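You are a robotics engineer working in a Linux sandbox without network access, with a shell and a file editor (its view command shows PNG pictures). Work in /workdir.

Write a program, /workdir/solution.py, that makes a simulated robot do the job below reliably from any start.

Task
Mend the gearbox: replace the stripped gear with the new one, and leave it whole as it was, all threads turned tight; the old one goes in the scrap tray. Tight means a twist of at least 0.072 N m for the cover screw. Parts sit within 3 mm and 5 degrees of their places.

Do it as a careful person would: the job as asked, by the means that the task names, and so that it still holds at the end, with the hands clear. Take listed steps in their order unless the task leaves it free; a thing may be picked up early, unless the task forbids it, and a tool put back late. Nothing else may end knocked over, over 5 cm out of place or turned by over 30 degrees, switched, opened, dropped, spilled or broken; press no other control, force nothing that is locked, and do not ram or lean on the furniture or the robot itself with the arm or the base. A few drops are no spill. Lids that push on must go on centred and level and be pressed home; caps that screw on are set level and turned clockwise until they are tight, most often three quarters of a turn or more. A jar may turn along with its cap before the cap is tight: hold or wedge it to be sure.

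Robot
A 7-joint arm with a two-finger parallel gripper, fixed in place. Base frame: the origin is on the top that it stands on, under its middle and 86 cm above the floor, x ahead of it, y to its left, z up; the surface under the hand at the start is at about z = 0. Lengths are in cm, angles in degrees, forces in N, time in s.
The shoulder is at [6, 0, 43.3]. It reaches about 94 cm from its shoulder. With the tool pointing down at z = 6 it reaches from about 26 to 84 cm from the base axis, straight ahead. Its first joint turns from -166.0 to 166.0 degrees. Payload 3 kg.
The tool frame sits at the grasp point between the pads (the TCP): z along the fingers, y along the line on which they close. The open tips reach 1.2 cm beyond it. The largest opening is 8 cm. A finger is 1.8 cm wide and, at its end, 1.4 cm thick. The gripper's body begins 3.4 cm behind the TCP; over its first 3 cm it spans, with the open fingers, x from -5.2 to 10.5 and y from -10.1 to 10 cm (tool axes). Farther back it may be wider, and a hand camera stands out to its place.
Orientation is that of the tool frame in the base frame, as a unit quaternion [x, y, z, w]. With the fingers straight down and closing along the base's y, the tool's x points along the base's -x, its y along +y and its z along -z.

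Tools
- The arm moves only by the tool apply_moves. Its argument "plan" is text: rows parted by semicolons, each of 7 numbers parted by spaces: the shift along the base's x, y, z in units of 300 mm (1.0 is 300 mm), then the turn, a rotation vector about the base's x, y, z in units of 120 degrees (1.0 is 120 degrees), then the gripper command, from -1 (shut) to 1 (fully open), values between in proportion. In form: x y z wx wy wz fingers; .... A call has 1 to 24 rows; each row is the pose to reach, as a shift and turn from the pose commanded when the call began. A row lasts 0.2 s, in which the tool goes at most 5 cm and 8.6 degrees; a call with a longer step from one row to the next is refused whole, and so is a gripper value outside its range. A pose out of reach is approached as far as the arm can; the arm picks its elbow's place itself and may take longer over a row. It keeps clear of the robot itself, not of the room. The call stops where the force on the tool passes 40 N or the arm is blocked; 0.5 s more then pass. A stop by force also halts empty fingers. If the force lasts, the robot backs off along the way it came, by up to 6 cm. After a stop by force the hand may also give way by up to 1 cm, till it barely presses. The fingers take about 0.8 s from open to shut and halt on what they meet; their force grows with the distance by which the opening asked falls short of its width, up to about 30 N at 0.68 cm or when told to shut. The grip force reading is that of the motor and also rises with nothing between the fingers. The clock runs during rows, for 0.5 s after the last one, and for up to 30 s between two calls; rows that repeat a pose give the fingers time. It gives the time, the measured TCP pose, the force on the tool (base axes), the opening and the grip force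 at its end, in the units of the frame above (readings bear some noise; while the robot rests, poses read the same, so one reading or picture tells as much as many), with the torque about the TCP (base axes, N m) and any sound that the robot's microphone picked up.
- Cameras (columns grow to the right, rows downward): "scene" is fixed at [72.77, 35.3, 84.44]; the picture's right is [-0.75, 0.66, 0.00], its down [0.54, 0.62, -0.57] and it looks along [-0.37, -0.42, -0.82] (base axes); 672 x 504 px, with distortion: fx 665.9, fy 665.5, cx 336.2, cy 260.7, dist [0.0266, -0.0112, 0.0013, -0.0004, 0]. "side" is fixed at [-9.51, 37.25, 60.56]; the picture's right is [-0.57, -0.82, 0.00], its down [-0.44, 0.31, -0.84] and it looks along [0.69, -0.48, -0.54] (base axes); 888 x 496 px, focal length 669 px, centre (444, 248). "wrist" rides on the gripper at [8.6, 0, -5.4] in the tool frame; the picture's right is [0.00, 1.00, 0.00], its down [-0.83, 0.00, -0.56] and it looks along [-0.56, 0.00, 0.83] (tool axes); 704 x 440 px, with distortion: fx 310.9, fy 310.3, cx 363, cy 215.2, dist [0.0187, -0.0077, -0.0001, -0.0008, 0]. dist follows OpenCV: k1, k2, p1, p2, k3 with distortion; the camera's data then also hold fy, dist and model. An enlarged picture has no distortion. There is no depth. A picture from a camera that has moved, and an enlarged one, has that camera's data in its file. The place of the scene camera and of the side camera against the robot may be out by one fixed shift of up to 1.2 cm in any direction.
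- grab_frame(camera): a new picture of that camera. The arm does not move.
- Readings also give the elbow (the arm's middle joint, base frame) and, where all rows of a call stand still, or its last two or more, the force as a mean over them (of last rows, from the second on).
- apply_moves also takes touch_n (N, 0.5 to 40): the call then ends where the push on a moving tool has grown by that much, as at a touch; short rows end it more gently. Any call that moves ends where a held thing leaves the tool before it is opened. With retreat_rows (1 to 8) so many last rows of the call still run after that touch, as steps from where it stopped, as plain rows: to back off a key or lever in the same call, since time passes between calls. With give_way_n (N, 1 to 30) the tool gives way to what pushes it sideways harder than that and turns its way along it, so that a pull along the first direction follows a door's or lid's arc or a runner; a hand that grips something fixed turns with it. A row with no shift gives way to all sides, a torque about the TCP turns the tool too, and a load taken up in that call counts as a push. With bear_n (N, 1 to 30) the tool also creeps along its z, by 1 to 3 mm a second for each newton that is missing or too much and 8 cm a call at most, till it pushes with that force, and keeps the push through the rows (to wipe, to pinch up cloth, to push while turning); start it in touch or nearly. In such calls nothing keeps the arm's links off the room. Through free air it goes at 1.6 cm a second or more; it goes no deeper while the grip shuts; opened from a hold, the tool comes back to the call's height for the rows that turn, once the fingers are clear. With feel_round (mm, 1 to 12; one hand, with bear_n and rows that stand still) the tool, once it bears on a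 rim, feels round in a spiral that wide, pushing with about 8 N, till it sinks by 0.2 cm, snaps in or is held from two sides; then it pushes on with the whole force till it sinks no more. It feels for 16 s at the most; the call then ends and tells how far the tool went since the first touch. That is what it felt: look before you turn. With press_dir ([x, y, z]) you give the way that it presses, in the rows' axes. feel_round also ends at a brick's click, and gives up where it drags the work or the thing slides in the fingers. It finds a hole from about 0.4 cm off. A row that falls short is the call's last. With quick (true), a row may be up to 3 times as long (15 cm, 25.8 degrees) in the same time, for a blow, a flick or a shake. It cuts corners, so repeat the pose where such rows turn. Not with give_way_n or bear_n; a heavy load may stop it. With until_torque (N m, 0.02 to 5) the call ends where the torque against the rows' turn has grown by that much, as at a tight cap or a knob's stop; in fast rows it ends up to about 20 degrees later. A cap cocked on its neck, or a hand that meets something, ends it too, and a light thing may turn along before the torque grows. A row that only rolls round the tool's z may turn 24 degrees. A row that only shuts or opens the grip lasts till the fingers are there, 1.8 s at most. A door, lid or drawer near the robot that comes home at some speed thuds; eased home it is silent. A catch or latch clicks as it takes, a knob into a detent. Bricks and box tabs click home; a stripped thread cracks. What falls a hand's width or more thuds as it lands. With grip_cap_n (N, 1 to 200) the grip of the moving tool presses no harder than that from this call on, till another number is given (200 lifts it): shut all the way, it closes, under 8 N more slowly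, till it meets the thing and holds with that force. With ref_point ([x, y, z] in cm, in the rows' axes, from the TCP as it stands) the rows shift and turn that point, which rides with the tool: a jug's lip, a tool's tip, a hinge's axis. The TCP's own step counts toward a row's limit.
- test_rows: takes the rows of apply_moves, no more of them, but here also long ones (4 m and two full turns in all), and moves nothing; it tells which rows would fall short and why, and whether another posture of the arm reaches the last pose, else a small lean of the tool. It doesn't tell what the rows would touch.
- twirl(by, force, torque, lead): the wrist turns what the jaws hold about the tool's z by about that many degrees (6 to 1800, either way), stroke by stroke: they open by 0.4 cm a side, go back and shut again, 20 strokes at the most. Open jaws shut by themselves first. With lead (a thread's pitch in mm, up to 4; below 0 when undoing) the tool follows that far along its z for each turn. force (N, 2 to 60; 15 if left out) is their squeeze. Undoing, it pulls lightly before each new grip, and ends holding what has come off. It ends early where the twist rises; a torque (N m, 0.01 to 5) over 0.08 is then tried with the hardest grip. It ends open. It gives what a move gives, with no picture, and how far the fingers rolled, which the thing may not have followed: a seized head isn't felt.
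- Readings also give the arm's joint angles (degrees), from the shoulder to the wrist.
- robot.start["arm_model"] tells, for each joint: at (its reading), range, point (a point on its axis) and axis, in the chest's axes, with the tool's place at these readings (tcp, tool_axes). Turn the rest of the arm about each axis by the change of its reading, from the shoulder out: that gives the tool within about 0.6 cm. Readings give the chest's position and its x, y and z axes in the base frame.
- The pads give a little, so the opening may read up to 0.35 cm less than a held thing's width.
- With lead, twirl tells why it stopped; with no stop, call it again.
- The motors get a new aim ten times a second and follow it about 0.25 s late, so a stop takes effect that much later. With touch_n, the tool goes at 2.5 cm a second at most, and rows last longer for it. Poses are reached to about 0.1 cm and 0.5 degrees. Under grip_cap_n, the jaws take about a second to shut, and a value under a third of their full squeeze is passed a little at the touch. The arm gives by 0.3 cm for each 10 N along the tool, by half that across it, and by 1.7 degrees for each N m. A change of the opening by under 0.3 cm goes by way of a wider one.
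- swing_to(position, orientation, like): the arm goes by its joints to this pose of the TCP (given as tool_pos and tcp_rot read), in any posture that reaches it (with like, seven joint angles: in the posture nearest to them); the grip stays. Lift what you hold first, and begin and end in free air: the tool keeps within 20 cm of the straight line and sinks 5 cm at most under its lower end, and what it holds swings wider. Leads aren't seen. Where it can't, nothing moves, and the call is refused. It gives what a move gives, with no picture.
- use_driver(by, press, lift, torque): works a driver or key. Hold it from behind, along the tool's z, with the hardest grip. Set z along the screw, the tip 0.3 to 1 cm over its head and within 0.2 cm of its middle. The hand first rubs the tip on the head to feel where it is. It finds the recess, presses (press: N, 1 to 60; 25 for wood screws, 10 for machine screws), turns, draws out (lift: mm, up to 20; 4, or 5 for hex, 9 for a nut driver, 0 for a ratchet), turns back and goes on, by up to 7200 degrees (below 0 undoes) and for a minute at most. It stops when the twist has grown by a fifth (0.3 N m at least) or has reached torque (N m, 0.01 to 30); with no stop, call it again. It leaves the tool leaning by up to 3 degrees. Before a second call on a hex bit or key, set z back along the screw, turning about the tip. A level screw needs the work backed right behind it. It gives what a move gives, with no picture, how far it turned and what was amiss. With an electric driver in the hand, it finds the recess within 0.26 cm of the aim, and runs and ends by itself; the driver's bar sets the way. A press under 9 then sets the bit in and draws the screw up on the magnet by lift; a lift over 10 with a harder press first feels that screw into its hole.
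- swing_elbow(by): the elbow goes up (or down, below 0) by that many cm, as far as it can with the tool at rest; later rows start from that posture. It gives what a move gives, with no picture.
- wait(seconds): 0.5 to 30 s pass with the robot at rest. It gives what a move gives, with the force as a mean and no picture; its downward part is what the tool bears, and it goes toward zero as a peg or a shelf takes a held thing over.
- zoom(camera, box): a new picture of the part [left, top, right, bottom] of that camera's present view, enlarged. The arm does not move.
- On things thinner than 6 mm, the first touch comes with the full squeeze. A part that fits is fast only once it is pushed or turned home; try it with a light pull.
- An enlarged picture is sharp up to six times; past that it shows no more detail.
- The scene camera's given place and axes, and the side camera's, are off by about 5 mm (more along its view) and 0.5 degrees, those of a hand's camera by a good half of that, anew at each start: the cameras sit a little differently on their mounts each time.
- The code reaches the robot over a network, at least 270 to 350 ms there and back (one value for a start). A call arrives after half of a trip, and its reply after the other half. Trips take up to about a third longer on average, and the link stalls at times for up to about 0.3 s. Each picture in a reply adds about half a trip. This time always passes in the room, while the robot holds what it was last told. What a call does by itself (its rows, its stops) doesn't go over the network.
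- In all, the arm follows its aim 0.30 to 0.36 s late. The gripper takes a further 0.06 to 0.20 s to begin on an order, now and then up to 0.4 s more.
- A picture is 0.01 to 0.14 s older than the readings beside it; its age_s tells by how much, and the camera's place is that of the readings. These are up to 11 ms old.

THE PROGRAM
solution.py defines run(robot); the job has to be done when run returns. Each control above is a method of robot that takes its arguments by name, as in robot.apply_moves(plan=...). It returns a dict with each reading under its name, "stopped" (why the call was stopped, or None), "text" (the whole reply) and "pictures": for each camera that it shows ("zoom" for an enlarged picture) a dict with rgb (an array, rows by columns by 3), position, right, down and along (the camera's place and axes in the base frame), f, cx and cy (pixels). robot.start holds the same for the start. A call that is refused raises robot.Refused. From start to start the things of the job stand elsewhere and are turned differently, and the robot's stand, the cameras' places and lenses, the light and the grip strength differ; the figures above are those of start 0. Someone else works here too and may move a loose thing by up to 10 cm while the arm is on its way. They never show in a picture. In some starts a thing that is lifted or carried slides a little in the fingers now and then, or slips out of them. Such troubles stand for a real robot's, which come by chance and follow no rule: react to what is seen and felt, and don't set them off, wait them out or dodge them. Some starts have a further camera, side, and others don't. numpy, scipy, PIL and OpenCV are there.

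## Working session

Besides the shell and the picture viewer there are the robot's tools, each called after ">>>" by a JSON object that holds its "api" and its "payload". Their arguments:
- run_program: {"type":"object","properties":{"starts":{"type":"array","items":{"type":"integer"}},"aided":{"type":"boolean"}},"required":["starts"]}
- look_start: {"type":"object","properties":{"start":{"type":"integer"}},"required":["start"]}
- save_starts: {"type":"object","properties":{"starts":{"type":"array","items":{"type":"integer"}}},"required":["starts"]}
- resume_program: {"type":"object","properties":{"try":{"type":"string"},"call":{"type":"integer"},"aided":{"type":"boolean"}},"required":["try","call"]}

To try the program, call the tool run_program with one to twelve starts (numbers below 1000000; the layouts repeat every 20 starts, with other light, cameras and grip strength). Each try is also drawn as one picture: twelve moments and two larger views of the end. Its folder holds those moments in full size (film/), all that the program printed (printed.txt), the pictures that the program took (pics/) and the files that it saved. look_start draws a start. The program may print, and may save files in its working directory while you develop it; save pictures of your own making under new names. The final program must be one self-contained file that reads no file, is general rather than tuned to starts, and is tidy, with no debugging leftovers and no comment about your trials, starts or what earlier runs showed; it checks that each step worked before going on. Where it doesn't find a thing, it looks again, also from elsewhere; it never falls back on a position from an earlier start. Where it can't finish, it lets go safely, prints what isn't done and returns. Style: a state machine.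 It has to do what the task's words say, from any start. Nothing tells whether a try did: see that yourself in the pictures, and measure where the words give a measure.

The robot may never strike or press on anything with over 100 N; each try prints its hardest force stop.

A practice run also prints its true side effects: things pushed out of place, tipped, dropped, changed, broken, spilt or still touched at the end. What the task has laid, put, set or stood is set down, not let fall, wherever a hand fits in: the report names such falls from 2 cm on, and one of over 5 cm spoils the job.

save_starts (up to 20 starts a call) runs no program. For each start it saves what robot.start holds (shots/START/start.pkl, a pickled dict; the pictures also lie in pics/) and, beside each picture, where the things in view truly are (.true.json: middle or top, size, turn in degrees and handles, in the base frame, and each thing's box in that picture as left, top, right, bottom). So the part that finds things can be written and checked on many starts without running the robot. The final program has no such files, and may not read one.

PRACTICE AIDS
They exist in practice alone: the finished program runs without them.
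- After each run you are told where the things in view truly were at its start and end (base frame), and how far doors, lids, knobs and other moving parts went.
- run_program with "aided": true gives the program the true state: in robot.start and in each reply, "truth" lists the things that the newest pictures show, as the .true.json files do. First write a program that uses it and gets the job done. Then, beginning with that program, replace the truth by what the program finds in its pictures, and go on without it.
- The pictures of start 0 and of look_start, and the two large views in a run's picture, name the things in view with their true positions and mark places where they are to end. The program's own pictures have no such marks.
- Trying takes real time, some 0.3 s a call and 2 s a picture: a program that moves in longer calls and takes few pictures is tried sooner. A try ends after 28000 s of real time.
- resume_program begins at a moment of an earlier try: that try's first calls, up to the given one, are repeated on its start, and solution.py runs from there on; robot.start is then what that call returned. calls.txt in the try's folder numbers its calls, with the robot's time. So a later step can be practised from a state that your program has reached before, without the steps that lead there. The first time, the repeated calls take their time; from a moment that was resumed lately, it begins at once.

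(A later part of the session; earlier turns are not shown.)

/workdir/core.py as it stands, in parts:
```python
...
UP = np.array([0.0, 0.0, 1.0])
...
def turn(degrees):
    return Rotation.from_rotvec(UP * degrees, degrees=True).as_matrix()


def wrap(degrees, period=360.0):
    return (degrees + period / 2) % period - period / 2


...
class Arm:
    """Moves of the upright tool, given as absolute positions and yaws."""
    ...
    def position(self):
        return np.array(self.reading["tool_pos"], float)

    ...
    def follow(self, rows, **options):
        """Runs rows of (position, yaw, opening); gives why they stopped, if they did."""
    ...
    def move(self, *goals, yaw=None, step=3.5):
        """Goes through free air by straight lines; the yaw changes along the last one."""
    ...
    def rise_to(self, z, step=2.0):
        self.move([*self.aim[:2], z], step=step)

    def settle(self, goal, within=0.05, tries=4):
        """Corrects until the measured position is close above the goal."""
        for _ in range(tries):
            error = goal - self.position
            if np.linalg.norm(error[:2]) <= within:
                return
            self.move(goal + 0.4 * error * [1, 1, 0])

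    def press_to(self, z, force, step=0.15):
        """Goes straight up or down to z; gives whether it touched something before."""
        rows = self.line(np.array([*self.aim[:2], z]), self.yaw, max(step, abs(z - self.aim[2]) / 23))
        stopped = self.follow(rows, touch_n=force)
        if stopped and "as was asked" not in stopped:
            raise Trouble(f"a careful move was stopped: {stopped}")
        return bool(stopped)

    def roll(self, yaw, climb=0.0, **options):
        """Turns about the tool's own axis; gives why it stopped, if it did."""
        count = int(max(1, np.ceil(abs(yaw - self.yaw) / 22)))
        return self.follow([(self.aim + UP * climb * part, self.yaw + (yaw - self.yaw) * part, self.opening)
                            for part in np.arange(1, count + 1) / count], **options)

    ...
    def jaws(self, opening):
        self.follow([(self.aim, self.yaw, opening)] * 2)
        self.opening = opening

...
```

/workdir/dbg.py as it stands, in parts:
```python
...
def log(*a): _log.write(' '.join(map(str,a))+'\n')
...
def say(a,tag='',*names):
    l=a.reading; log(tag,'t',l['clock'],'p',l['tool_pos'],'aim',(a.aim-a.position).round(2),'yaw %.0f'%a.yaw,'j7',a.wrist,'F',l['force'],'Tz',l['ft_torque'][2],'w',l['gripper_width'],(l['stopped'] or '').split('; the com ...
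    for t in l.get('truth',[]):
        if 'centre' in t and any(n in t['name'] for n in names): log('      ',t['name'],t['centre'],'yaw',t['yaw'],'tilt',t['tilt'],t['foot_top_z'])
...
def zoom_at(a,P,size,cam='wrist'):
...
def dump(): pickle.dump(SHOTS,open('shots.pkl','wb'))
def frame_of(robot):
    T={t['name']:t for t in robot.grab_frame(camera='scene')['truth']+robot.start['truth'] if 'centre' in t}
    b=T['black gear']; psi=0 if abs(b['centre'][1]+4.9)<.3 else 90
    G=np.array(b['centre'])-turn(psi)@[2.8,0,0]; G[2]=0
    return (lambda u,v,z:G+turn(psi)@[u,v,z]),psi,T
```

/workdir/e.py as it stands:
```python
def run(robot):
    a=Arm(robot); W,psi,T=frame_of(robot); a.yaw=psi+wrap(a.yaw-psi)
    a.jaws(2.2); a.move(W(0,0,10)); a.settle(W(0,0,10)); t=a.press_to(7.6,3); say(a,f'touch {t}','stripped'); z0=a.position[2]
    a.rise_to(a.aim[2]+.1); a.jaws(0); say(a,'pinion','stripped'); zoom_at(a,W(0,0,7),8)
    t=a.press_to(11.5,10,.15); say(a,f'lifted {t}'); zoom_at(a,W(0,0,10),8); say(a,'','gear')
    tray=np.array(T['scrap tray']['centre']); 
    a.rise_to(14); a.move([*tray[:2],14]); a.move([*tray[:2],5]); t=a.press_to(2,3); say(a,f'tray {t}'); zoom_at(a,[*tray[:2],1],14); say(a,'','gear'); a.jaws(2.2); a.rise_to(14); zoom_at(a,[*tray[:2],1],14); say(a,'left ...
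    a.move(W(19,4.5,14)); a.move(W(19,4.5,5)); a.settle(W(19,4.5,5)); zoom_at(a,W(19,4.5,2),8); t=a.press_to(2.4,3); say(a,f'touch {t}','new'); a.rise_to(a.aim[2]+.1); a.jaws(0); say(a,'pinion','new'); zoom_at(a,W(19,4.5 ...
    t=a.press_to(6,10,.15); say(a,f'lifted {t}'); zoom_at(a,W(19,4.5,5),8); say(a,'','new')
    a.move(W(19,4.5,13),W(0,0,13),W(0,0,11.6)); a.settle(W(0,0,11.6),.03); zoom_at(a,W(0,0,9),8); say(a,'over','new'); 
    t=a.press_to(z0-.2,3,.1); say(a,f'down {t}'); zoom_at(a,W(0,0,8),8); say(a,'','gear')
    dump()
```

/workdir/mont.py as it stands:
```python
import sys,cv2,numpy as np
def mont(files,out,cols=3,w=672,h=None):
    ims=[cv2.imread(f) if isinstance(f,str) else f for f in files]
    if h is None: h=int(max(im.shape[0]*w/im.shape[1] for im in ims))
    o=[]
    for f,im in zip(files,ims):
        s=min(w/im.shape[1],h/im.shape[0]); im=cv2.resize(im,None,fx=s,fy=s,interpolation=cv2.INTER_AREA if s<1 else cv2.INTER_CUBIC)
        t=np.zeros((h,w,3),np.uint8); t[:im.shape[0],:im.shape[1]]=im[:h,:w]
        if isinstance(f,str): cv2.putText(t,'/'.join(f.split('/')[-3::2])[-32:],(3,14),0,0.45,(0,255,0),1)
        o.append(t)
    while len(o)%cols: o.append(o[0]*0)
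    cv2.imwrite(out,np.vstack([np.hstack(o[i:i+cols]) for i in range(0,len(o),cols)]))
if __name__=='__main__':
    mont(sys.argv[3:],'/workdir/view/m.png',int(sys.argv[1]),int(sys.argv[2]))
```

>>> {"api": "resume_program", "payload": {"try": "009_start0", "call": 210, "aided": true}}

```text
start 0: the program crashed; ended at 436 s after 15 calls; force stops 0; side effects: gb worn is still touched; picture: runs/010_start0/film.png
truly, at the start (base frame, cm): black gear middle [53.7, -4.9, 6.4], turned 180.0 degrees; new gear middle [69.9, -0.4, 1.5], turned 180.0 degrees; brass output gear middle [47.8, -4.9, 8.4], turned 180.0 degrees; gearbox cover middle [50.9, -4.9, 8.9], turned 180.0 degrees; cover screw middle [58.2, -4.9, 8.2], turned -180.0 degrees; cover screw middle [43.6, -4.9, 8.2], turned -180.0 degrees; stripped gear middle [50.9, -4.9, 6.7], turned 180.0 degrees; scrap tray top [25.4, -10.6, 0.4], turned -172.0 degrees; leaflet middle [46.0, -32.2, 13.3], turned -171.0 degrees; scrap tray middle [25.4, -10.6, 1.3], turned -172.0 degrees; cross screwdriver middle [24.6, -0.7, 1.5], turned 175.0 degrees; black wall adapter middle [65.0, -55.3, 17.0], turned 180.0 degrees
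truly, at the end (base frame, cm): black gear middle [53.7, -4.9, 6.4], turned 180.0 degrees; new gear middle [69.9, -0.4, 1.5], turned 180.0 degrees; brass output gear middle [59.0, 5.2, 2.8], turned 180.0 degrees; gearbox cover middle [73.6, -10.3, 2.7], turned -179.0 degrees; cover screw middle [81.0, -10.2, 2.0], turned -136.0 degrees; cover screw middle [66.2, -10.3, 2.0], turned -145.0 degrees; stripped gear middle [25.4, -10.7, 2.2], turned -180.0 degrees; scrap tray top [25.4, -10.6, 0.4], turned -172.0 degrees; scrap tray middle [25.4, -10.6, 1.3], turned -172.0 degrees; cross screwdriver middle [24.6, -0.7, 1.5], turned 175.0 degrees; black tool tray middle [6.6, -32.5, 3.0], turned 180.0 degrees; leaflet middle [46.0, -32.2, 13.3], turned -171.0 degrees; orange desoldering pump middle [1.6, -33.5, 1.5], turned -172.0 degrees
Traceback (most recent call last):
  File "solution.py", line 206, in run
    a.rise_to(14); a.move([*tray[:2],14]); a.move([*tray[:2],5]); t=a.press_to(2,3); say(a,f'tray {t}'); zoom_at(a,[*tray[:2],1],14); say(a,'','gear'); a.jaws(2.2); a.rise_to(14); zoom_at(a,[*tray[:2],1],14); say(a,'left','gear','tray')
                                                                    ~~~~~~~~~~^^^^^
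  File "solution.py", line 120, in press_to
    raise Trouble(f"a careful move was stopped: {stopped}")
<run_path>.Trouble: a careful move was stopped: out of reach
```

```bash
cd /workdir && cat runs/010_start0/log.txt; ls runs/010_start0/pics; python3 mont.py 2 704 runs/010_start0/pics/*zoom.png runs/010_start0/film.png
```

```text
touch True t 415.9 p [50.92, -4.77, 8.21] aim [-0.   -0.06  0.  ] yaw -0 j7 -57.5 F [0.2, 1.6, 0.3] Tz -0.02 w 2.15 ow 15: the force on the tool changed by as much as was asked 
       stripped gear [50.9, -4.9, 6.7] yaw 180.0 tilt 0 [5.6, 7.8]
pinion t 419.2 p [50.91, -4.86, 8.33] aim [ 0.    0.05 -0.01] yaw -0 j7 -57.4 F [0.3, -2.7, 0.6] Tz -0.01 w 0.91  {'mean force': [0.07, -2.04, 0.11]}
       stripped gear [50.9, -4.9, 6.7] yaw -180.0 tilt 0 [5.6, 7.8]
lifted False t 425.9 p [50.89, -4.82, 11.5] aim [0.02 0.01 0.  ] yaw -0 j7 -53.7 F [-0.8, -0.2, 0.1] Tz 0.04 w 0.91  
 t 425.9 p [50.89, -4.82, 11.5] aim [0.02 0.01 0.  ] yaw -0 j7 -53.7 F [-0.8, -0.2, 0.1] Tz 0.04 w 0.91  
       black gear [53.7, -4.9, 6.4] yaw 180.0 tilt 0 [5.6, 7.1]
       new gear [69.9, -0.4, 1.5] yaw 180.0 tilt 0 [0.4, 2.6]
       brass output gear [59.0, 5.2, 2.8] yaw 180.0 tilt 0 [0.0, 5.6]
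       gearbox cover [73.6, -10.3, 2.7] yaw -179.0 tilt 0 [1.8, 3.6]
       stripped gear [50.9, -4.8, 9.9] yaw -180.0 tilt 0 [8.8, 11.0]
252_scene.json
252_scene.png
259_wrist.json
259_wrist.png
260_zoom.json
260_zoom.png
262_zoom.json
262_zoom.png
```

View /workdir/view/m.png

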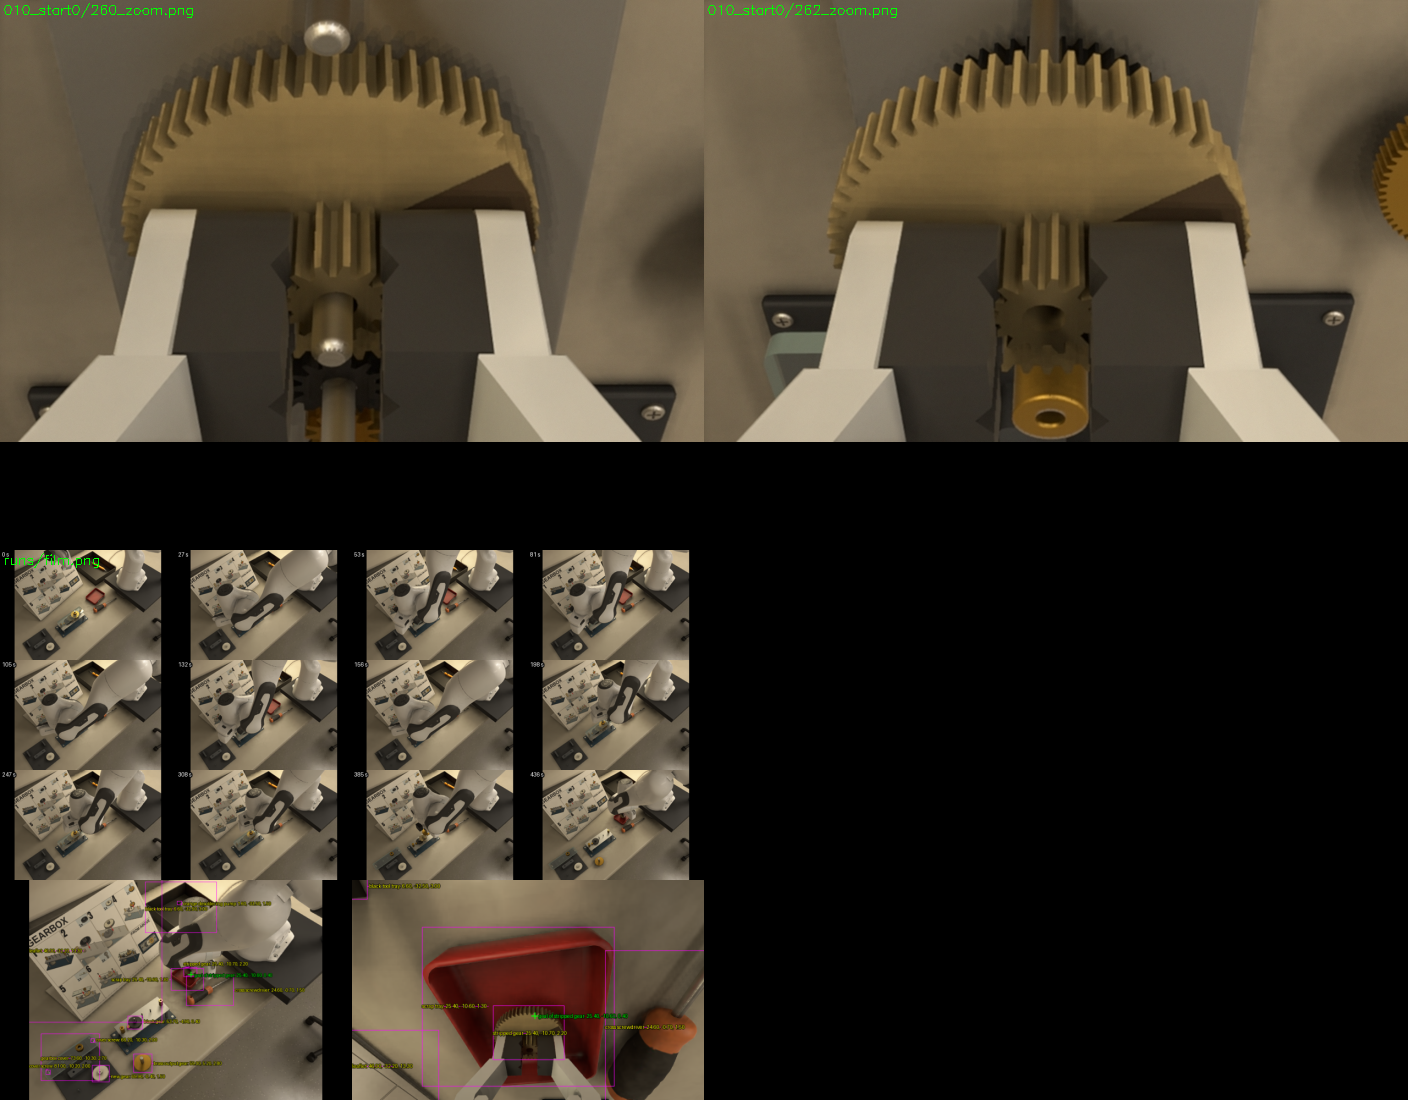

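```bash
cd /workdir
cat runs/010_start0/calls.txt | tail -16; python3 - <<'EOF'
s=open('e.py').read()
s=s.replace("a.move([*tray[:2],14]);","a.move([*tray[:2],14],yaw=psi-130);").replace("a.move(W(19,4.5,14));","a.move(W(19,4.5,14),yaw=psi);")
open('e.py','w').write(s)
EOF
cat core.py dbg.py e.py > solution.py
```

```text
210 407.2 s apply_moves
211 407.6 s grab_frame
212 409.2 s apply_moves
213 410.6 s apply_moves
214 412.1 s apply_moves
215 415.9 s apply_moves
216 417.4 s apply_moves
217 419.2 s apply_moves
218 419.7 s grab_frame
219 420.3 s zoom
220 425.9 s apply_moves
221 426.2 s zoom
222 428.1 s apply_moves
223 430.9 s apply_moves
224 432.8 s apply_moves
225 436.0 s apply_moves
```

>>> {"api": "resume_program", "payload": {"try": "009_start0", "call": 210, "aided": true}}

```text
start 0: the program ran to its end; ended at 482 s after 39 calls; force stops 0; side effects: gb middle is still touched; picture: runs/011_start0/film.png
truly, at the start (base frame, cm): black gear middle [53.7, -4.9, 6.4], turned 180.0 degrees; new gear middle [69.9, -0.4, 1.5], turned 180.0 degrees; brass output gear middle [47.8, -4.9, 8.4], turned 180.0 degrees; gearbox cover middle [50.9, -4.9, 8.9], turned 180.0 degrees; cover screw middle [58.2, -4.9, 8.2], turned -180.0 degrees; cover screw middle [43.6, -4.9, 8.2], turned -180.0 degrees; stripped gear middle [50.9, -4.9, 6.7], turned 180.0 degrees; scrap tray top [25.4, -10.6, 0.4], turned -172.0 degrees; leaflet middle [46.0, -32.2, 13.3], turned -171.0 degrees; scrap tray middle [25.4, -10.6, 1.3], turned -172.0 degrees; cross screwdriver middle [24.6, -0.7, 1.5], turned 175.0 degrees; black wall adapter middle [65.0, -55.3, 17.0], turned 180.0 degrees
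truly, at the end (base frame, cm): black gear middle [53.7, -4.9, 6.4], turned 180.0 degrees; new gear middle [51.0, -4.9, 9.5], turned 180.0 degrees; brass output gear middle [59.0, 5.2, 2.8], turned 180.0 degrees; gearbox cover middle [73.6, -10.3, 2.7], turned -179.0 degrees; cover screw middle [81.0, -10.2, 2.0], turned -136.0 degrees; cover screw middle [66.2, -10.3, 2.0], turned -145.0 degrees; stripped gear middle [25.5, -10.6, 1.5], turned 50.0 degrees; scrap tray top [25.4, -10.6, 0.4], turned -172.0 degrees; leaflet middle [46.0, -32.2, 13.3], turned -171.0 degrees; cross screwdriver middle [24.6, -0.7, 1.5], turned 175.0 degrees; scrap tray middle [25.4, -10.6, 1.3], turned -172.0 degrees
```

```bash
cd /workdir && cut -c1-220 runs/011_start0/log.txt | grep -v 'black gear\|gearbox cover\|brass'; python3 mont.py 3 600 runs/011_start0/pics/*zoom.png
```

```text
touch True t 418.8 p [50.93, -4.83, 8.24] aim [-0.01 -0.04  0.  ] yaw -0 j7 -57.5 F [0.7, -0.2, -0.6] Tz -0.01 w 2.15 ow 15: the force on the tool changed by as much as was asked 
       stripped gear [50.9, -4.9, 6.7] yaw 180.0 tilt 0 [5.6, 7.8]
pinion t 422.1 p [50.95, -4.86, 8.34] aim [-0.02  0.01 -0.01] yaw -0 j7 -57.5 F [0.5, -3.1, 0.0] Tz 0.04 w 0.93  {'mean force': [-0.18, -1.69, 0.09]}
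       stripped gear [50.9, -4.9, 6.7] yaw -180.0 tilt 0 [5.6, 7.8]
lifted False t 428.6 p [50.9, -4.86, 11.39] aim [0.03 0.01 0.11] yaw -0 j7 -53.9 F [-0.6, -0.5, -0.7] Tz 0.0 w 0.93  
 t 428.6 p [50.9, -4.86, 11.39] aim [0.03 0.01 0.11] yaw -0 j7 -53.9 F [-0.6, -0.5, -0.7] Tz 0.0 w 0.93  
       new gear [69.9, -0.4, 1.5] yaw 180.0 tilt 0 [0.4, 2.6]
       stripped gear [50.9, -4.8, 9.8] yaw -180.0 tilt 0 [8.7, 10.9]
tray True t 441.7 p [25.52, -10.62, 3.08] aim [-0.15 -0.    0.  ] yaw -130 j7 22.1 F [-0.1, 0.6, -0.2] Tz -0.02 w 0.93 ow 15: the force on the tool changed by as much as was asked 
 t 441.7 p [25.52, -10.62, 3.08] aim [-0.15 -0.    0.  ] yaw -130 j7 22.1 F [-0.1, 0.6, -0.2] Tz -0.02 w 0.93 ow 15: the force on the tool changed by as much as was asked 
       new gear [69.9, -0.4, 1.5] yaw 180.0 tilt 0 [0.4, 2.6]
       stripped gear [25.5, -10.6, 1.5] yaw 50.0 tilt 0 [0.4, 2.6]
left t 446.3 p [25.45, -10.63, 14.01] aim [-0.05  0.01 -0.01] yaw -130 j7 35.5 F [-0.1, -1.0, -0.4] Tz 0.02 w 2.21  
       new gear [69.9, -0.4, 1.5] yaw 180.0 tilt 0 [0.4, 2.6]
       stripped gear [25.5, -10.6, 1.5] yaw 50.0 tilt 0 [0.4, 2.6]
       scrap tray [25.4, -10.6, 1.3] yaw -172.0 tilt 0 [0.0, 2.5]
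       black tool tray [6.6, -32.5, 3.0] yaw 180.0 tilt 0 [0.0, 6.0]
touch True t 459.9 p [69.85, -0.5, 3.03] aim [0.   0.06 0.  ] yaw 0 j7 -32.1 F [-0.2, 0.6, 0.0] Tz 0.0 w 2.21 ow 17: the force on the tool changed by as much as was asked 
       new gear [69.9, -0.4, 1.5] yaw -180.0 tilt 0 [0.4, 2.6]
pinion t 463.2 p [69.77, -0.48, 3.12] aim [0.08 0.01 0.01] yaw 0 j7 -32.3 F [-0.1, 2.2, 0.7] Tz 0.01 w 0.89  {'mean force': [0.01, 1.99, 0.26]}
       new gear [69.9, -0.5, 1.5] yaw -180.0 tilt 1 [0.4, 2.6]
lifted False t 468.8 p [69.91, -0.38, 6.04] aim [-0.06 -0.09 -0.04] yaw 0 j7 -31.4 F [0.0, -0.1, -0.2] Tz 0.01 w 0.89  
 t 468.8 p [69.91, -0.38, 6.04] aim [-0.06 -0.09 -0.04] yaw 0 j7 -31.4 F [0.0, -0.1, -0.2] Tz 0.01 w 0.89  
       new gear [70.0, -0.4, 4.4] yaw -180.0 tilt 1 [3.3, 5.5]
over t 478.3 p [50.91, -4.82, 11.65] aim [-0.   -0.08 -0.04] yaw 0 j7 -50.1 F [-0.4, 0.1, 0.4] Tz 0.03 w 0.89  
       new gear [51.0, -4.8, 10.0] yaw -180.0 tilt 0 [8.9, 11.2]
down True t 480.8 p [50.88, -4.85, 11.12] aim [ 0.03 -0.05  0.  ] yaw 0 j7 -50.8 F [0.5, 0.2, 0.7] Tz 0.01 w 0.89 row 6: the force on the tool changed by as much as was asked 
 t 480.8 p [50.88, -4.85, 11.12] aim [ 0.03 -0.05  0.  ] yaw 0 j7 -50.8 F [0.5, 0.2, 0.7] Tz 0.01 w 0.89 row 6: the force on the tool changed by as much as was asked 
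       new gear [51.0, -4.9, 9.5] yaw 180.0 tilt 0 [8.4, 10.6]
       stripped gear [25.5, -10.6, 1.5] yaw 50.0 tilt 0 [0.4, 2.6]
```

View /workdir/view/m.png

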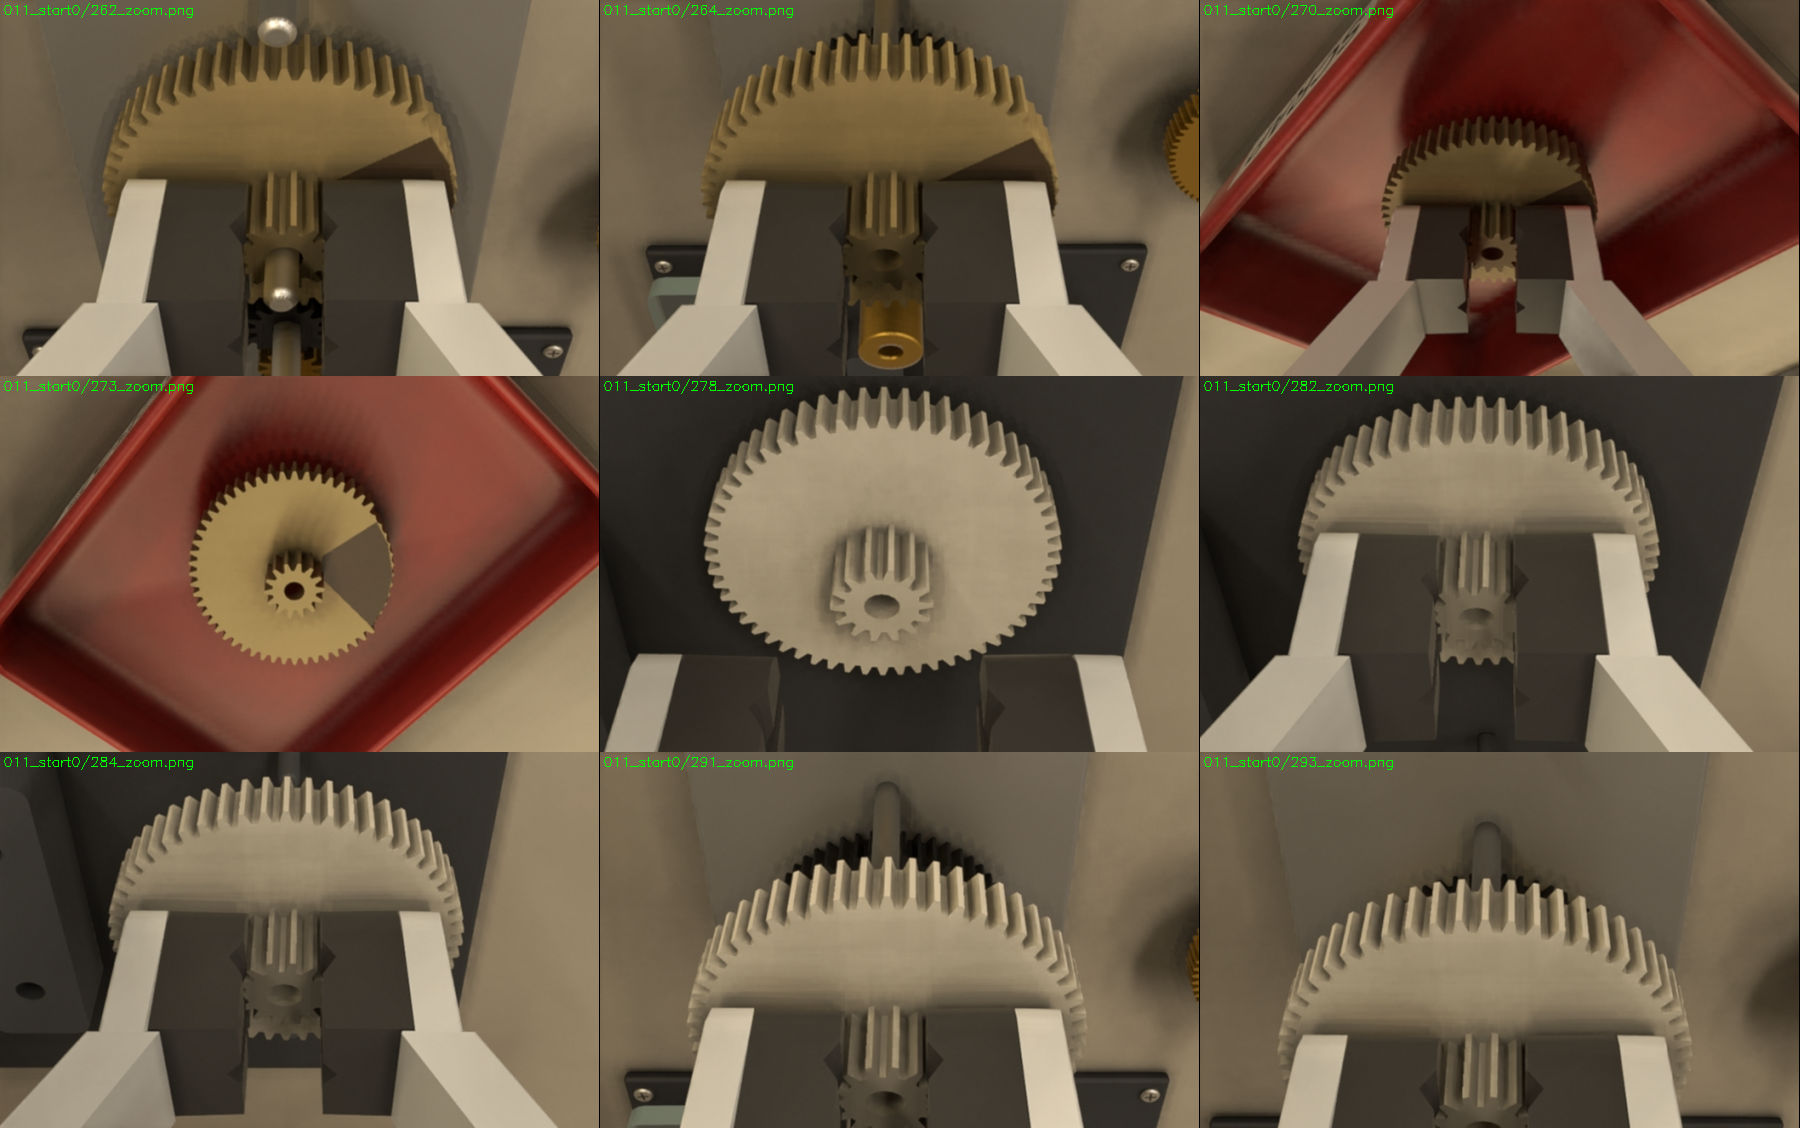

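```bash
cd /workdir && tail -3 runs/011_start0/calls.txt; cat > e.py <<'EOF'
def run(robot):
    a=Arm(robot); W,psi,T=frame_of(robot); a.yaw=psi+wrap(a.yaw-psi); a.opening=0
    say(a,'start','new')
    st=a.follow([(a.aim,a.yaw,0)]*3,bear_n=4,feel_round=3); say(a,'feel','new'); log(a.reading['text'])
    zoom_at(a,W(0,0,8),8); say(a,'','gear')
    for k in range(6):
        t=a.press_to(8.1,3,.1); say(a,f'down {t}'); zoom_at(a,W(0,0,8),8); say(a,'','new','black')
        if a.position[2]<8.45: break
        a.roll(a.yaw+3); say(a,'rolled')
    dump()
EOF
cat core.py dbg.py e.py > solution.py
```

```text
247 478.7 s zoom
248 480.8 s apply_moves
249 481.2 s zoom
```

>>> {"api": "resume_program", "payload": {"try": "011_start0", "call": 249, "aided": true}}

```text
start 0: the program ran to its end; ended at 494 s after 6 calls; force stops 0; side effects: gb middle is still touched; picture: runs/012_start0/film.png
truly, at the start (base frame, cm): black gear middle [53.7, -4.9, 6.4], turned 180.0 degrees; new gear middle [69.9, -0.4, 1.5], turned 180.0 degrees; brass output gear middle [47.8, -4.9, 8.4], turned 180.0 degrees; gearbox cover middle [50.9, -4.9, 8.9], turned 180.0 degrees; cover screw middle [58.2, -4.9, 8.2], turned -180.0 degrees; cover screw middle [43.6, -4.9, 8.2], turned -180.0 degrees; stripped gear middle [50.9, -4.9, 6.7], turned 180.0 degrees; scrap tray top [25.4, -10.6, 0.4], turned -172.0 degrees; leaflet middle [46.0, -32.2, 13.3], turned -171.0 degrees; scrap tray middle [25.4, -10.6, 1.3], turned -172.0 degrees; cross screwdriver middle [24.6, -0.7, 1.5], turned 175.0 degrees; black wall adapter middle [65.0, -55.3, 17.0], turned 180.0 degrees
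truly, at the end (base frame, cm): black gear middle [53.7, -4.9, 6.4], turned 180.0 degrees; new gear middle [50.9, -4.9, 6.7], turned 179.0 degrees; brass output gear middle [59.0, 5.2, 2.8], turned 180.0 degrees; gearbox cover middle [73.6, -10.3, 2.7], turned -179.0 degrees; cover screw middle [81.0, -10.2, 2.0], turned -136.0 degrees; cover screw middle [66.2, -10.3, 2.0], turned -145.0 degrees; stripped gear middle [25.5, -10.6, 1.5], turned 50.0 degrees; scrap tray top [25.4, -10.6, 0.4], turned -172.0 degrees; cross screwdriver middle [24.6, -0.7, 1.5], turned 175.0 degrees; leaflet middle [46.0, -32.2, 13.3], turned -171.0 degrees; scrap tray middle [25.4, -10.6, 1.3], turned -172.0 degrees
```

```bash
cd /workdir && cut -c1-420 runs/012_start0/log.txt | grep -v 'gearbox cover\|brass'; cat runs/012_start0/calls.txt | tail -7
```

```text
start t 480.6 p [50.87, -4.82, 11.13] aim [0. 0. 0.] yaw 0 j7 -50.6 F [0.4, -0.9, 0.4] Tz 0.0 w 0.92  {'3.39 times; it has an f, cx and cy of its own': ''}
       new gear [51.0, -4.8, 9.5] yaw 179.0 tilt 1 [8.4, 10.6]
feel t 491.0 p [50.8, -4.91, 8.33] aim [0. 0. 0.] yaw 0 j7 -54.6 F [-0.5, 0.8, 0.4] Tz -0.01 w 0.92 in row 3: it sank and bears again, or is held from two sides {'mean force': [-0.52, -0.33, 1.83], 'the tool went since the first touch': [-0.06, -0.01, 0.0]}
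       new gear [50.9, -4.9, 6.7] yaw 179.0 tilt 0 [5.6, 7.8]
clock: 491.0
tool_pos: [50.8, -4.91, 8.33]
tcp_rot: [-0.001, 1.0, 0.0, 0.002]
force: [-0.5, 0.8, 0.4]
mean force: [-0.52, -0.33, 1.83]
ft_torque: [0.01, -0.01, -0.01]
gripper_width: 0.92
finger_force: 29.5
joint angles: [38.9, 40.2, -34.3, 135.6, 67.7, 23.2, -54.6]
elbow: [29.12, 12.56, 62.97]
joints allow a turn about the tool's z of: [180.0, -250.0]
the tool went since the first touch: [-0.06, -0.01, 0.0]
chest position: [0.0, -0.0, 43.31]
chest axes: [[1.0, 0.0, 0.0], [0.0, 1.0, 0.0], [0.0, 0.0, 1.0]]
stopped in row 3: it sank and bears again, or is held from two sides; the commanded pose is now the measured one
 t 491.0 p [50.8, -4.91, 8.33] aim [0. 0. 0.] yaw 0 j7 -54.6 F [-0.5, 0.8, 0.4] Tz -0.01 w 0.92 in row 3: it sank and bears again, or is held from two sides {'mean force': [-0.52, -0.33, 1.83], 'the tool went since the first touch': [-0.06, -0.01, 0.0]}
       black gear [53.7, -4.9, 6.4] yaw 180.0 tilt 0 [5.6, 7.1]
       new gear [50.9, -4.9, 6.7] yaw 179.0 tilt 0 [5.6, 7.8]
       stripped gear [25.5, -10.6, 1.5] yaw 50.0 tilt 0 [0.4, 2.6]
down True t 493.7 p [50.8, -4.91, 8.33] aim [0. 0. 0.] yaw 0 j7 -54.6 F [0.1, -0.1, 0.4] Tz 0.01 w 0.92 row 2: the force on the tool changed by as much as was asked 
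 t 493.7 p [50.8, -4.91, 8.33] aim [0. 0. 0.] yaw 0 j7 -54.6 F [0.1, -0.1, 0.4] Tz 0.01 w 0.92 row 2: the force on the tool changed by as much as was asked 
       black gear [53.7, -4.9, 6.4] yaw 180.0 tilt 0 [5.6, 7.1]
       new gear [50.9, -4.9, 6.7] yaw 179.0 tilt 0 [5.6, 7.8]
249 480.6 s zoom
250 481.1 s grab_frame
251 491.0 s apply_moves
252 491.6 s grab_frame
253 492.2 s zoom
254 493.7 s apply_moves
255 494.1 s zoom
```

```bash
cd /workdir
cat > e.py <<'EOF'
def feel(a,n=4,r=3): 
    return a.follow([(a.aim,a.yaw,a.opening)]*3,bear_n=n,feel_round=r)
def run(robot):
    a=Arm(robot); W,psi,T=frame_of(robot); a.yaw=psi+wrap(a.yaw-psi); a.opening=0
    for d in (3.3,1.7,1.7,10):
        a.press_to(10,10,.15); a.roll(a.yaw+d); t=a.press_to(8.1,3,.1); say(a,f'down {d} {t}'); zoom_at(a,W(0,0,8),8); say(a,'','new','black')
    for k in range(6):
        if a.position[2]<8.45: break
        a.roll(a.yaw+2); t=a.press_to(8.1,3,.1); say(a,'rolled'); 
    a.jaws(2.2); a.rise_to(13); zoom_at(a,W(0,0,7),10); say(a,'left','gear')
    B=np.array([*T['brass output gear']['centre'][:2],0])
    a.move(B+UP*13,yaw=psi); a.move(B+UP*7.5); a.settle(B+UP*7.5); a.press_to(4.4,5,.3); a.jaws(0); say(a,'shaft','brass'); a.press_to(7,10,.3)
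    a.move(B+UP*14,W(-3.12,0,14),W(-3.12,0,13.3)); a.settle(W(-3.12,0,13.3),.03); zoom_at(a,W(-3,0,9),10); say(a,'over','brass')
    t=a.press_to(9.7,3,.1); say(a,f'down {t}'); zoom_at(a,W(-3,0,9),10); say(a,'','gear')
    if a.position[2]>10.1:
        feel(a); say(a,'feel'); zoom_at(a,W(-3,0,9),10); say(a,'','gear')
    dump()
EOF
cat core.py dbg.py e.py > solution.py
```

```text
(no output)
```

>>> {"api": "resume_program", "payload": {"try": "012_start0", "call": 254, "aided": true}}

```text
start 0: the program ran to its end; ended at 571 s after 41 calls; force stops 0; side effects: gb output is still touched; picture: runs/013_start0/film.png
truly, at the start (base frame, cm): black gear middle [53.7, -4.9, 6.4], turned 180.0 degrees; new gear middle [69.9, -0.4, 1.5], turned 180.0 degrees; brass output gear middle [47.8, -4.9, 8.4], turned 180.0 degrees; gearbox cover middle [50.9, -4.9, 8.9], turned 180.0 degrees; cover screw middle [58.2, -4.9, 8.2], turned -180.0 degrees; cover screw middle [43.6, -4.9, 8.2], turned -180.0 degrees; stripped gear middle [50.9, -4.9, 6.7], turned 180.0 degrees; scrap tray top [25.4, -10.6, 0.4], turned -172.0 degrees; leaflet middle [46.0, -32.2, 13.3], turned -171.0 degrees; scrap tray middle [25.4, -10.6, 1.3], turned -172.0 degrees; cross screwdriver middle [24.6, -0.7, 1.5], turned 175.0 degrees; black wall adapter middle [65.0, -55.3, 17.0], turned 180.0 degrees
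truly, at the end (base frame, cm): black gear middle [53.7, -4.9, 6.4], turned 180.0 degrees; new gear middle [50.9, -4.9, 6.7], turned -160.0 degrees; brass output gear middle [47.8, -4.9, 8.4], turned 180.0 degrees; gearbox cover middle [73.6, -10.3, 2.7], turned -179.0 degrees; cover screw middle [81.0, -10.2, 2.0], turned -136.0 degrees; cover screw middle [66.2, -10.3, 2.0], turned -145.0 degrees; stripped gear middle [25.5, -10.6, 1.5], turned 50.0 degrees; scrap tray top [25.4, -10.6, 0.4], turned -172.0 degrees; cross screwdriver middle [24.6, -0.7, 1.5], turned 175.0 degrees; scrap tray middle [25.4, -10.6, 1.3], turned -172.0 degrees; leaflet middle [46.0, -32.2, 13.3], turned -171.0 degrees
```

```bash
cd /workdir && cut -c1-200 runs/013_start0/log.txt | grep -v 'gearbox cover\|stripped\|^ t'; cat runs/013_start0/calls.txt | tail -3;  python3 mont.py 3 600 runs/013_start0/pics/*zoom.png
```

```text
down 3.3 True t 503.8 p [50.8, -4.9, 8.5] aim [ 0.01 -0.02  0.  ] yaw 3 j7 -56.4 F [-0.3, -0.1, -0.8] Tz 0.0 w 0.89 ow 19: the force on the tool changed by as much as was asked 
       black gear [53.7, -4.9, 6.4] yaw 180.0 tilt 0 [5.6, 7.1]
       new gear [50.9, -4.9, 6.9] yaw -177.0 tilt 0 [5.8, 8.0]
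down 1.7 True t 512.1 p [50.79, -4.92, 9.3] aim [0.02 0.   0.  ] yaw 5 j7 -56.7 F [0.8, 0.5, 0.8] Tz 0.02 w 0.89 ow 10: the force on the tool changed by as much as was asked 
       black gear [53.7, -4.9, 6.4] yaw 180.0 tilt 0 [5.6, 7.1]
       new gear [50.9, -4.9, 7.7] yaw -176.0 tilt 0 [6.6, 8.8]
down 1.7 True t 518.5 p [50.79, -4.88, 9.44] aim [ 0.02 -0.04  0.  ] yaw 7 j7 -57.7 F [0.1, -0.2, -0.3] Tz -0.02 w 0.89 row 8: the force on the tool changed by as much as was asked 
       black gear [53.7, -4.9, 6.4] yaw 180.0 tilt 0 [5.6, 7.1]
       new gear [50.9, -4.9, 7.8] yaw -174.0 tilt 0 [6.7, 8.9]
down 10 True t 524.3 p [50.82, -4.93, 9.7] aim [-0.01  0.01  0.  ] yaw 17 j7 -65.9 F [0.8, -1.5, -0.9] Tz 0.0 w 0.89 row 6: the force on the tool changed by as much as was asked 
       black gear [53.7, -4.9, 6.4] yaw 180.0 tilt 0 [5.6, 7.1]
       new gear [50.9, -4.9, 8.1] yaw -164.0 tilt 0 [7.0, 9.2]
rolled t 528.7 p [50.82, -4.95, 9.07] aim [-0.01  0.03  0.  ] yaw 19 j7 -68.6 F [0.4, 0.4, 0.4] Tz -0.01 w 0.89 row 9: the force on the tool changed by as much as was asked 
rolled t 533.0 p [50.83, -4.92, 8.31] aim [-0.02  0.    0.  ] yaw 21 j7 -71.4 F [1.2, 0.4, 0.5] Tz 0.0 w 0.89 ow 10: the force on the tool changed by as much as was asked 
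left t 536.7 p [50.74, -4.9, 13.0] aim [ 0.05 -0.01  0.  ] yaw 21 j7 -64.3 F [0.0, -0.2, 0.1] Tz 0.0 w 2.23  
       black gear [53.7, -4.9, 6.4] yaw 180.0 tilt 0 [5.6, 7.1]
       new gear [50.9, -4.9, 6.7] yaw -160.0 tilt 0 [5.6, 7.8]
       brass output gear [59.0, 5.2, 2.8] yaw 180.0 tilt 0 [0.0, 5.6]
shaft t 547.6 p [58.85, 5.11, 4.44] aim [ 0.14  0.04 -0.04] yaw 0 j7 -34.4 F [0.3, 1.8, 1.6] Tz 0.01 w 1.01  {'mean force': [-0.62, 0.35, 1.67]}
       brass output gear [59.0, 5.1, 2.8] yaw 180.0 tilt 0 [0.0, 5.6]
over t 559.3 p [47.79, -4.97, 13.37] aim [-0.01  0.07 -0.05] yaw 0 j7 -47.4 F [-0.1, 0.2, -1.5] Tz 0.0 w 1.01  
       brass output gear [47.9, -5.0, 11.7] yaw 180.0 tilt 0 [8.9, 14.5]
down True t 563.1 p [47.75, -5.01, 11.85] aim [0.03 0.11 0.  ] yaw 0 j7 -50.8 F [-0.5, 0.2, 0.3] Tz 0.01 w 1.01 ow 11: the force on the tool changed by as much as was asked 
       black gear [53.7, -4.9, 6.4] yaw 180.0 tilt 0 [5.6, 7.1]
       new gear [50.9, -4.9, 6.7] yaw -160.0 tilt 0 [5.6, 7.8]
       brass output gear [47.9, -5.0, 10.2] yaw 180.0 tilt 0 [7.4, 13.0]
feel t 570.3 p [47.67, -4.9, 10.05] aim [0. 0. 0.] yaw -0 j7 -53.8 F [-0.3, 0.8, 0.1] Tz -0.01 w 1.01 in row 3: it sank and bears again, or is held from two sides {'mean force': [-0.35, 0.25, 0.69], '
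       black gear [53.7, -4.9, 6.4] yaw 180.0 tilt 0 [5.6, 7.1]
       new gear [50.9, -4.9, 6.7] yaw -160.0 tilt 0 [5.6, 7.8]
       brass output gear [47.8, -4.9, 8.4] yaw 180.0 tilt 1 [5.6, 11.2]
293 563.5 s zoom
294 570.3 s apply_moves
295 570.7 s zoom
```

View /workdir/view/m.png

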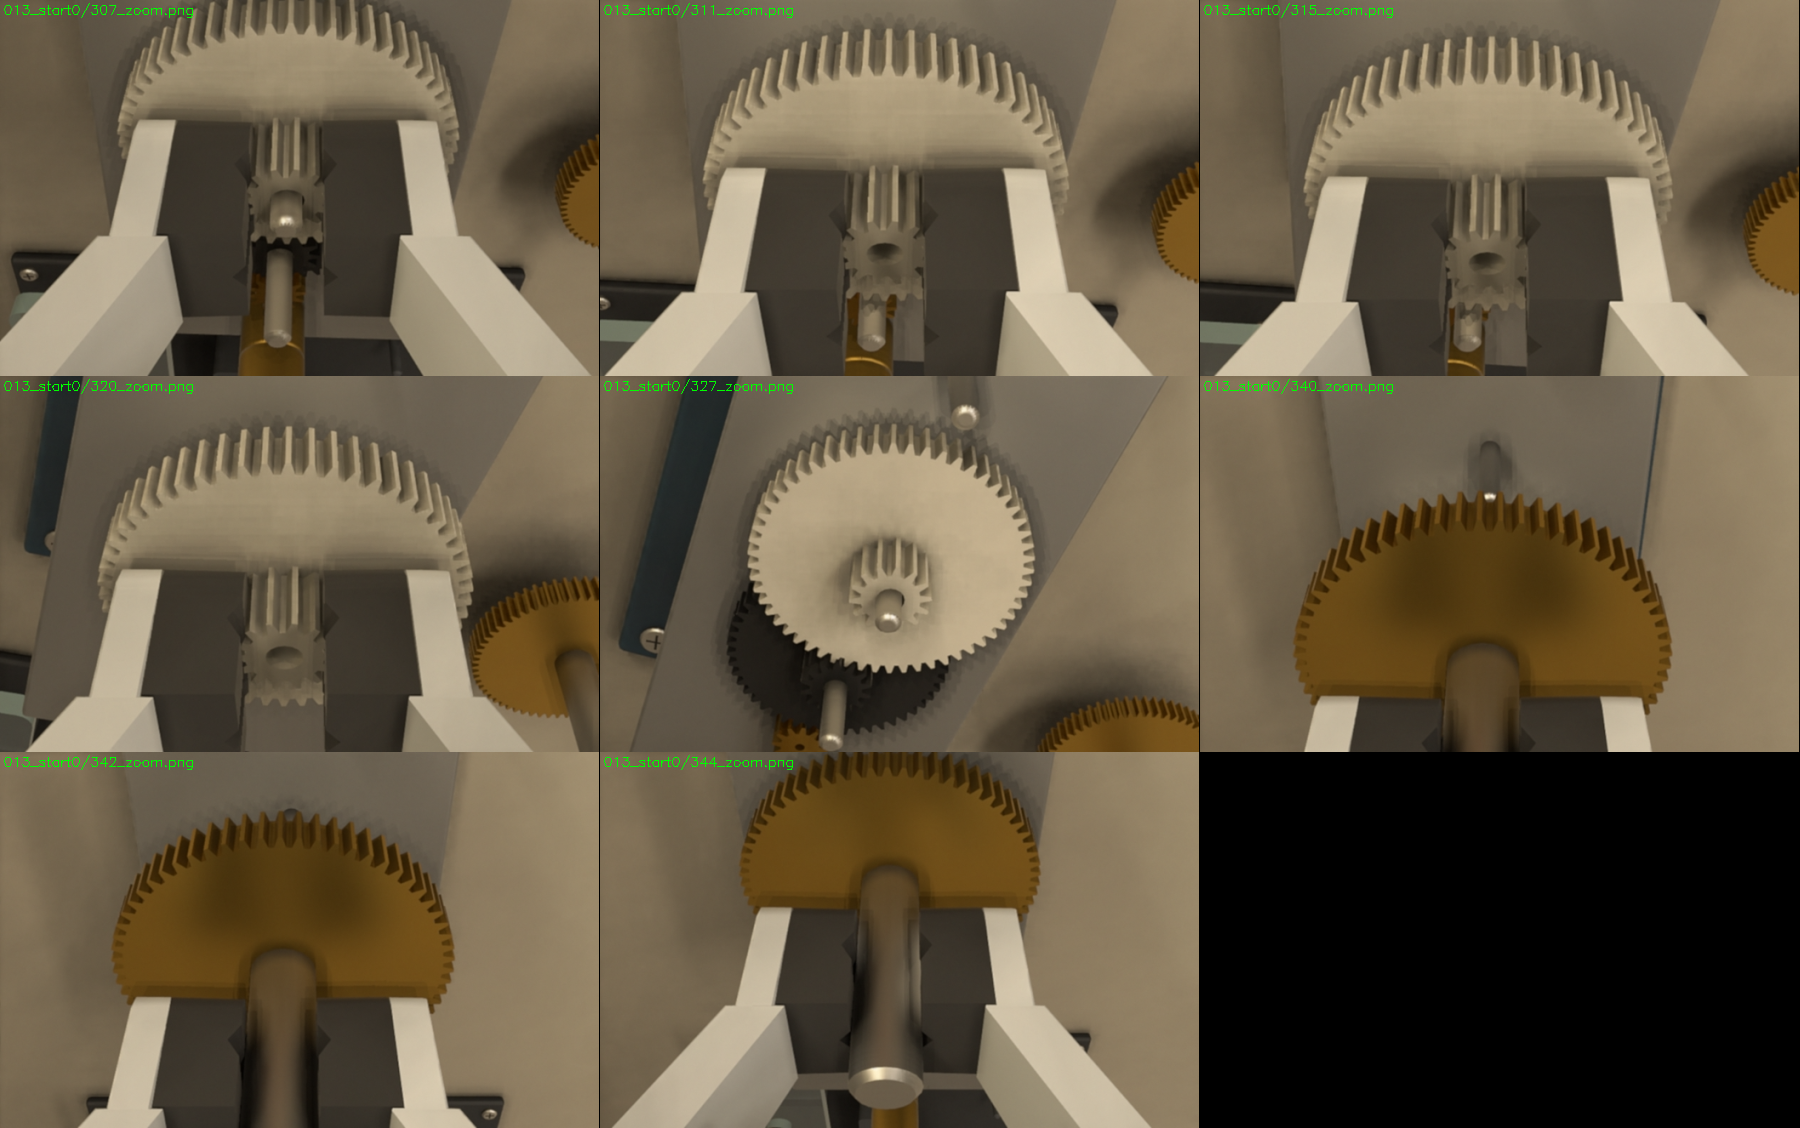

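```bash
cd /workdir
cat > e.py <<'EOF'
def feel(a,n=4,r=3): 
    return a.follow([(a.aim,a.yaw,a.opening)]*3,bear_n=n,feel_round=r)
def run(robot):
    a=Arm(robot); W,psi,T=frame_of(robot); a.yaw=psi+wrap(a.yaw-psi); a.opening=0
    a.jaws(2.2); a.rise_to(14); zoom_at(a,W(0,0,7),14); say(a,'left','gear')
    c=T['gearbox cover']; B=np.array([*c['centre'][:2],0])+turn(c['yaw']+180)@[-3.12,0,0]; cy=psi+wrap(c['yaw']+180-psi)
    a.move(B+UP*14,yaw=cy-90); a.jaws(3.4); a.move(B+UP*6); a.settle(B+UP*6); zoom_at(a,B+UP*3,22); a.press_to(3.3,3,.3); say(a,'on cover','cover'); a.rise_to(a.aim[2]+.1)
    a.jaws(0); say(a,'bush'); a.press_to(6,15,.2); zoom_at(a,B+UP*5,24); say(a,'lifted','cover')
    a.move(B+UP*15,W(-3.12,0,15),yaw=psi-90); a.move(W(-3.12,0,13.8)); a.settle(W(-3.12,0,13.8),.03); zoom_at(a,W(-2,0,12),24); say(a,'over','cover')
    t=a.press_to(9.7,3,.1); say(a,f'down {t}'); zoom_at(a,W(-2,0,10),24); say(a,'','cover')
    for k in range(2):
      if a.position[2]>10.1:
        feel(a); say(a,'feel'); zoom_at(a,W(-2,0,9),24); zoom_at(a,W(0,0,8),20,'side'); say(a,'','cover')
    dump()
EOF
cat core.py dbg.py e.py > solution.py
```

```text
(no output)
```

>>> {"api": "resume_program", "payload": {"try": "013_start0", "call": 294, "aided": true}}

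```text
start 0: the program ran to its end; ended at 622 s after 30 calls; force stops 0; side effects: gb cover is still touched; picture: runs/014_start0/film.png
truly, at the start (base frame, cm): black gear middle [53.7, -4.9, 6.4], turned 180.0 degrees; new gear middle [69.9, -0.4, 1.5], turned 180.0 degrees; brass output gear middle [47.8, -4.9, 8.4], turned 180.0 degrees; gearbox cover middle [50.9, -4.9, 8.9], turned 180.0 degrees; cover screw middle [58.2, -4.9, 8.2], turned -180.0 degrees; cover screw middle [43.6, -4.9, 8.2], turned -180.0 degrees; stripped gear middle [50.9, -4.9, 6.7], turned 180.0 degrees; scrap tray top [25.4, -10.6, 0.4], turned -172.0 degrees; leaflet middle [46.0, -32.2, 13.3], turned -171.0 degrees; scrap tray middle [25.4, -10.6, 1.3], turned -172.0 degrees; cross screwdriver middle [24.6, -0.7, 1.5], turned 175.0 degrees; black wall adapter middle [65.0, -55.3, 17.0], turned 180.0 degrees
truly, at the end (base frame, cm): black gear middle [53.7, -4.9, 6.4], turned 180.0 degrees; new gear middle [50.9, -4.9, 6.7], turned -160.0 degrees; brass output gear middle [47.8, -4.9, 8.4], turned 180.0 degrees; gearbox cover middle [50.8, -4.9, 8.9], turned -180.0 degrees; cover screw middle [58.2, -4.9, 8.7], turned 172.0 degrees; cover screw middle [43.6, -4.9, 8.7], turned -136.0 degrees; stripped gear middle [25.5, -10.6, 1.5], turned 50.0 degrees; scrap tray top [25.4, -10.6, 0.4], turned -172.0 degrees; cross screwdriver middle [24.6, -0.7, 1.5], turned 175.0 degrees; scrap tray middle [25.4, -10.6, 1.3], turned -172.0 degrees; leaflet middle [46.0, -32.2, 13.3], turned -171.0 degrees
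```

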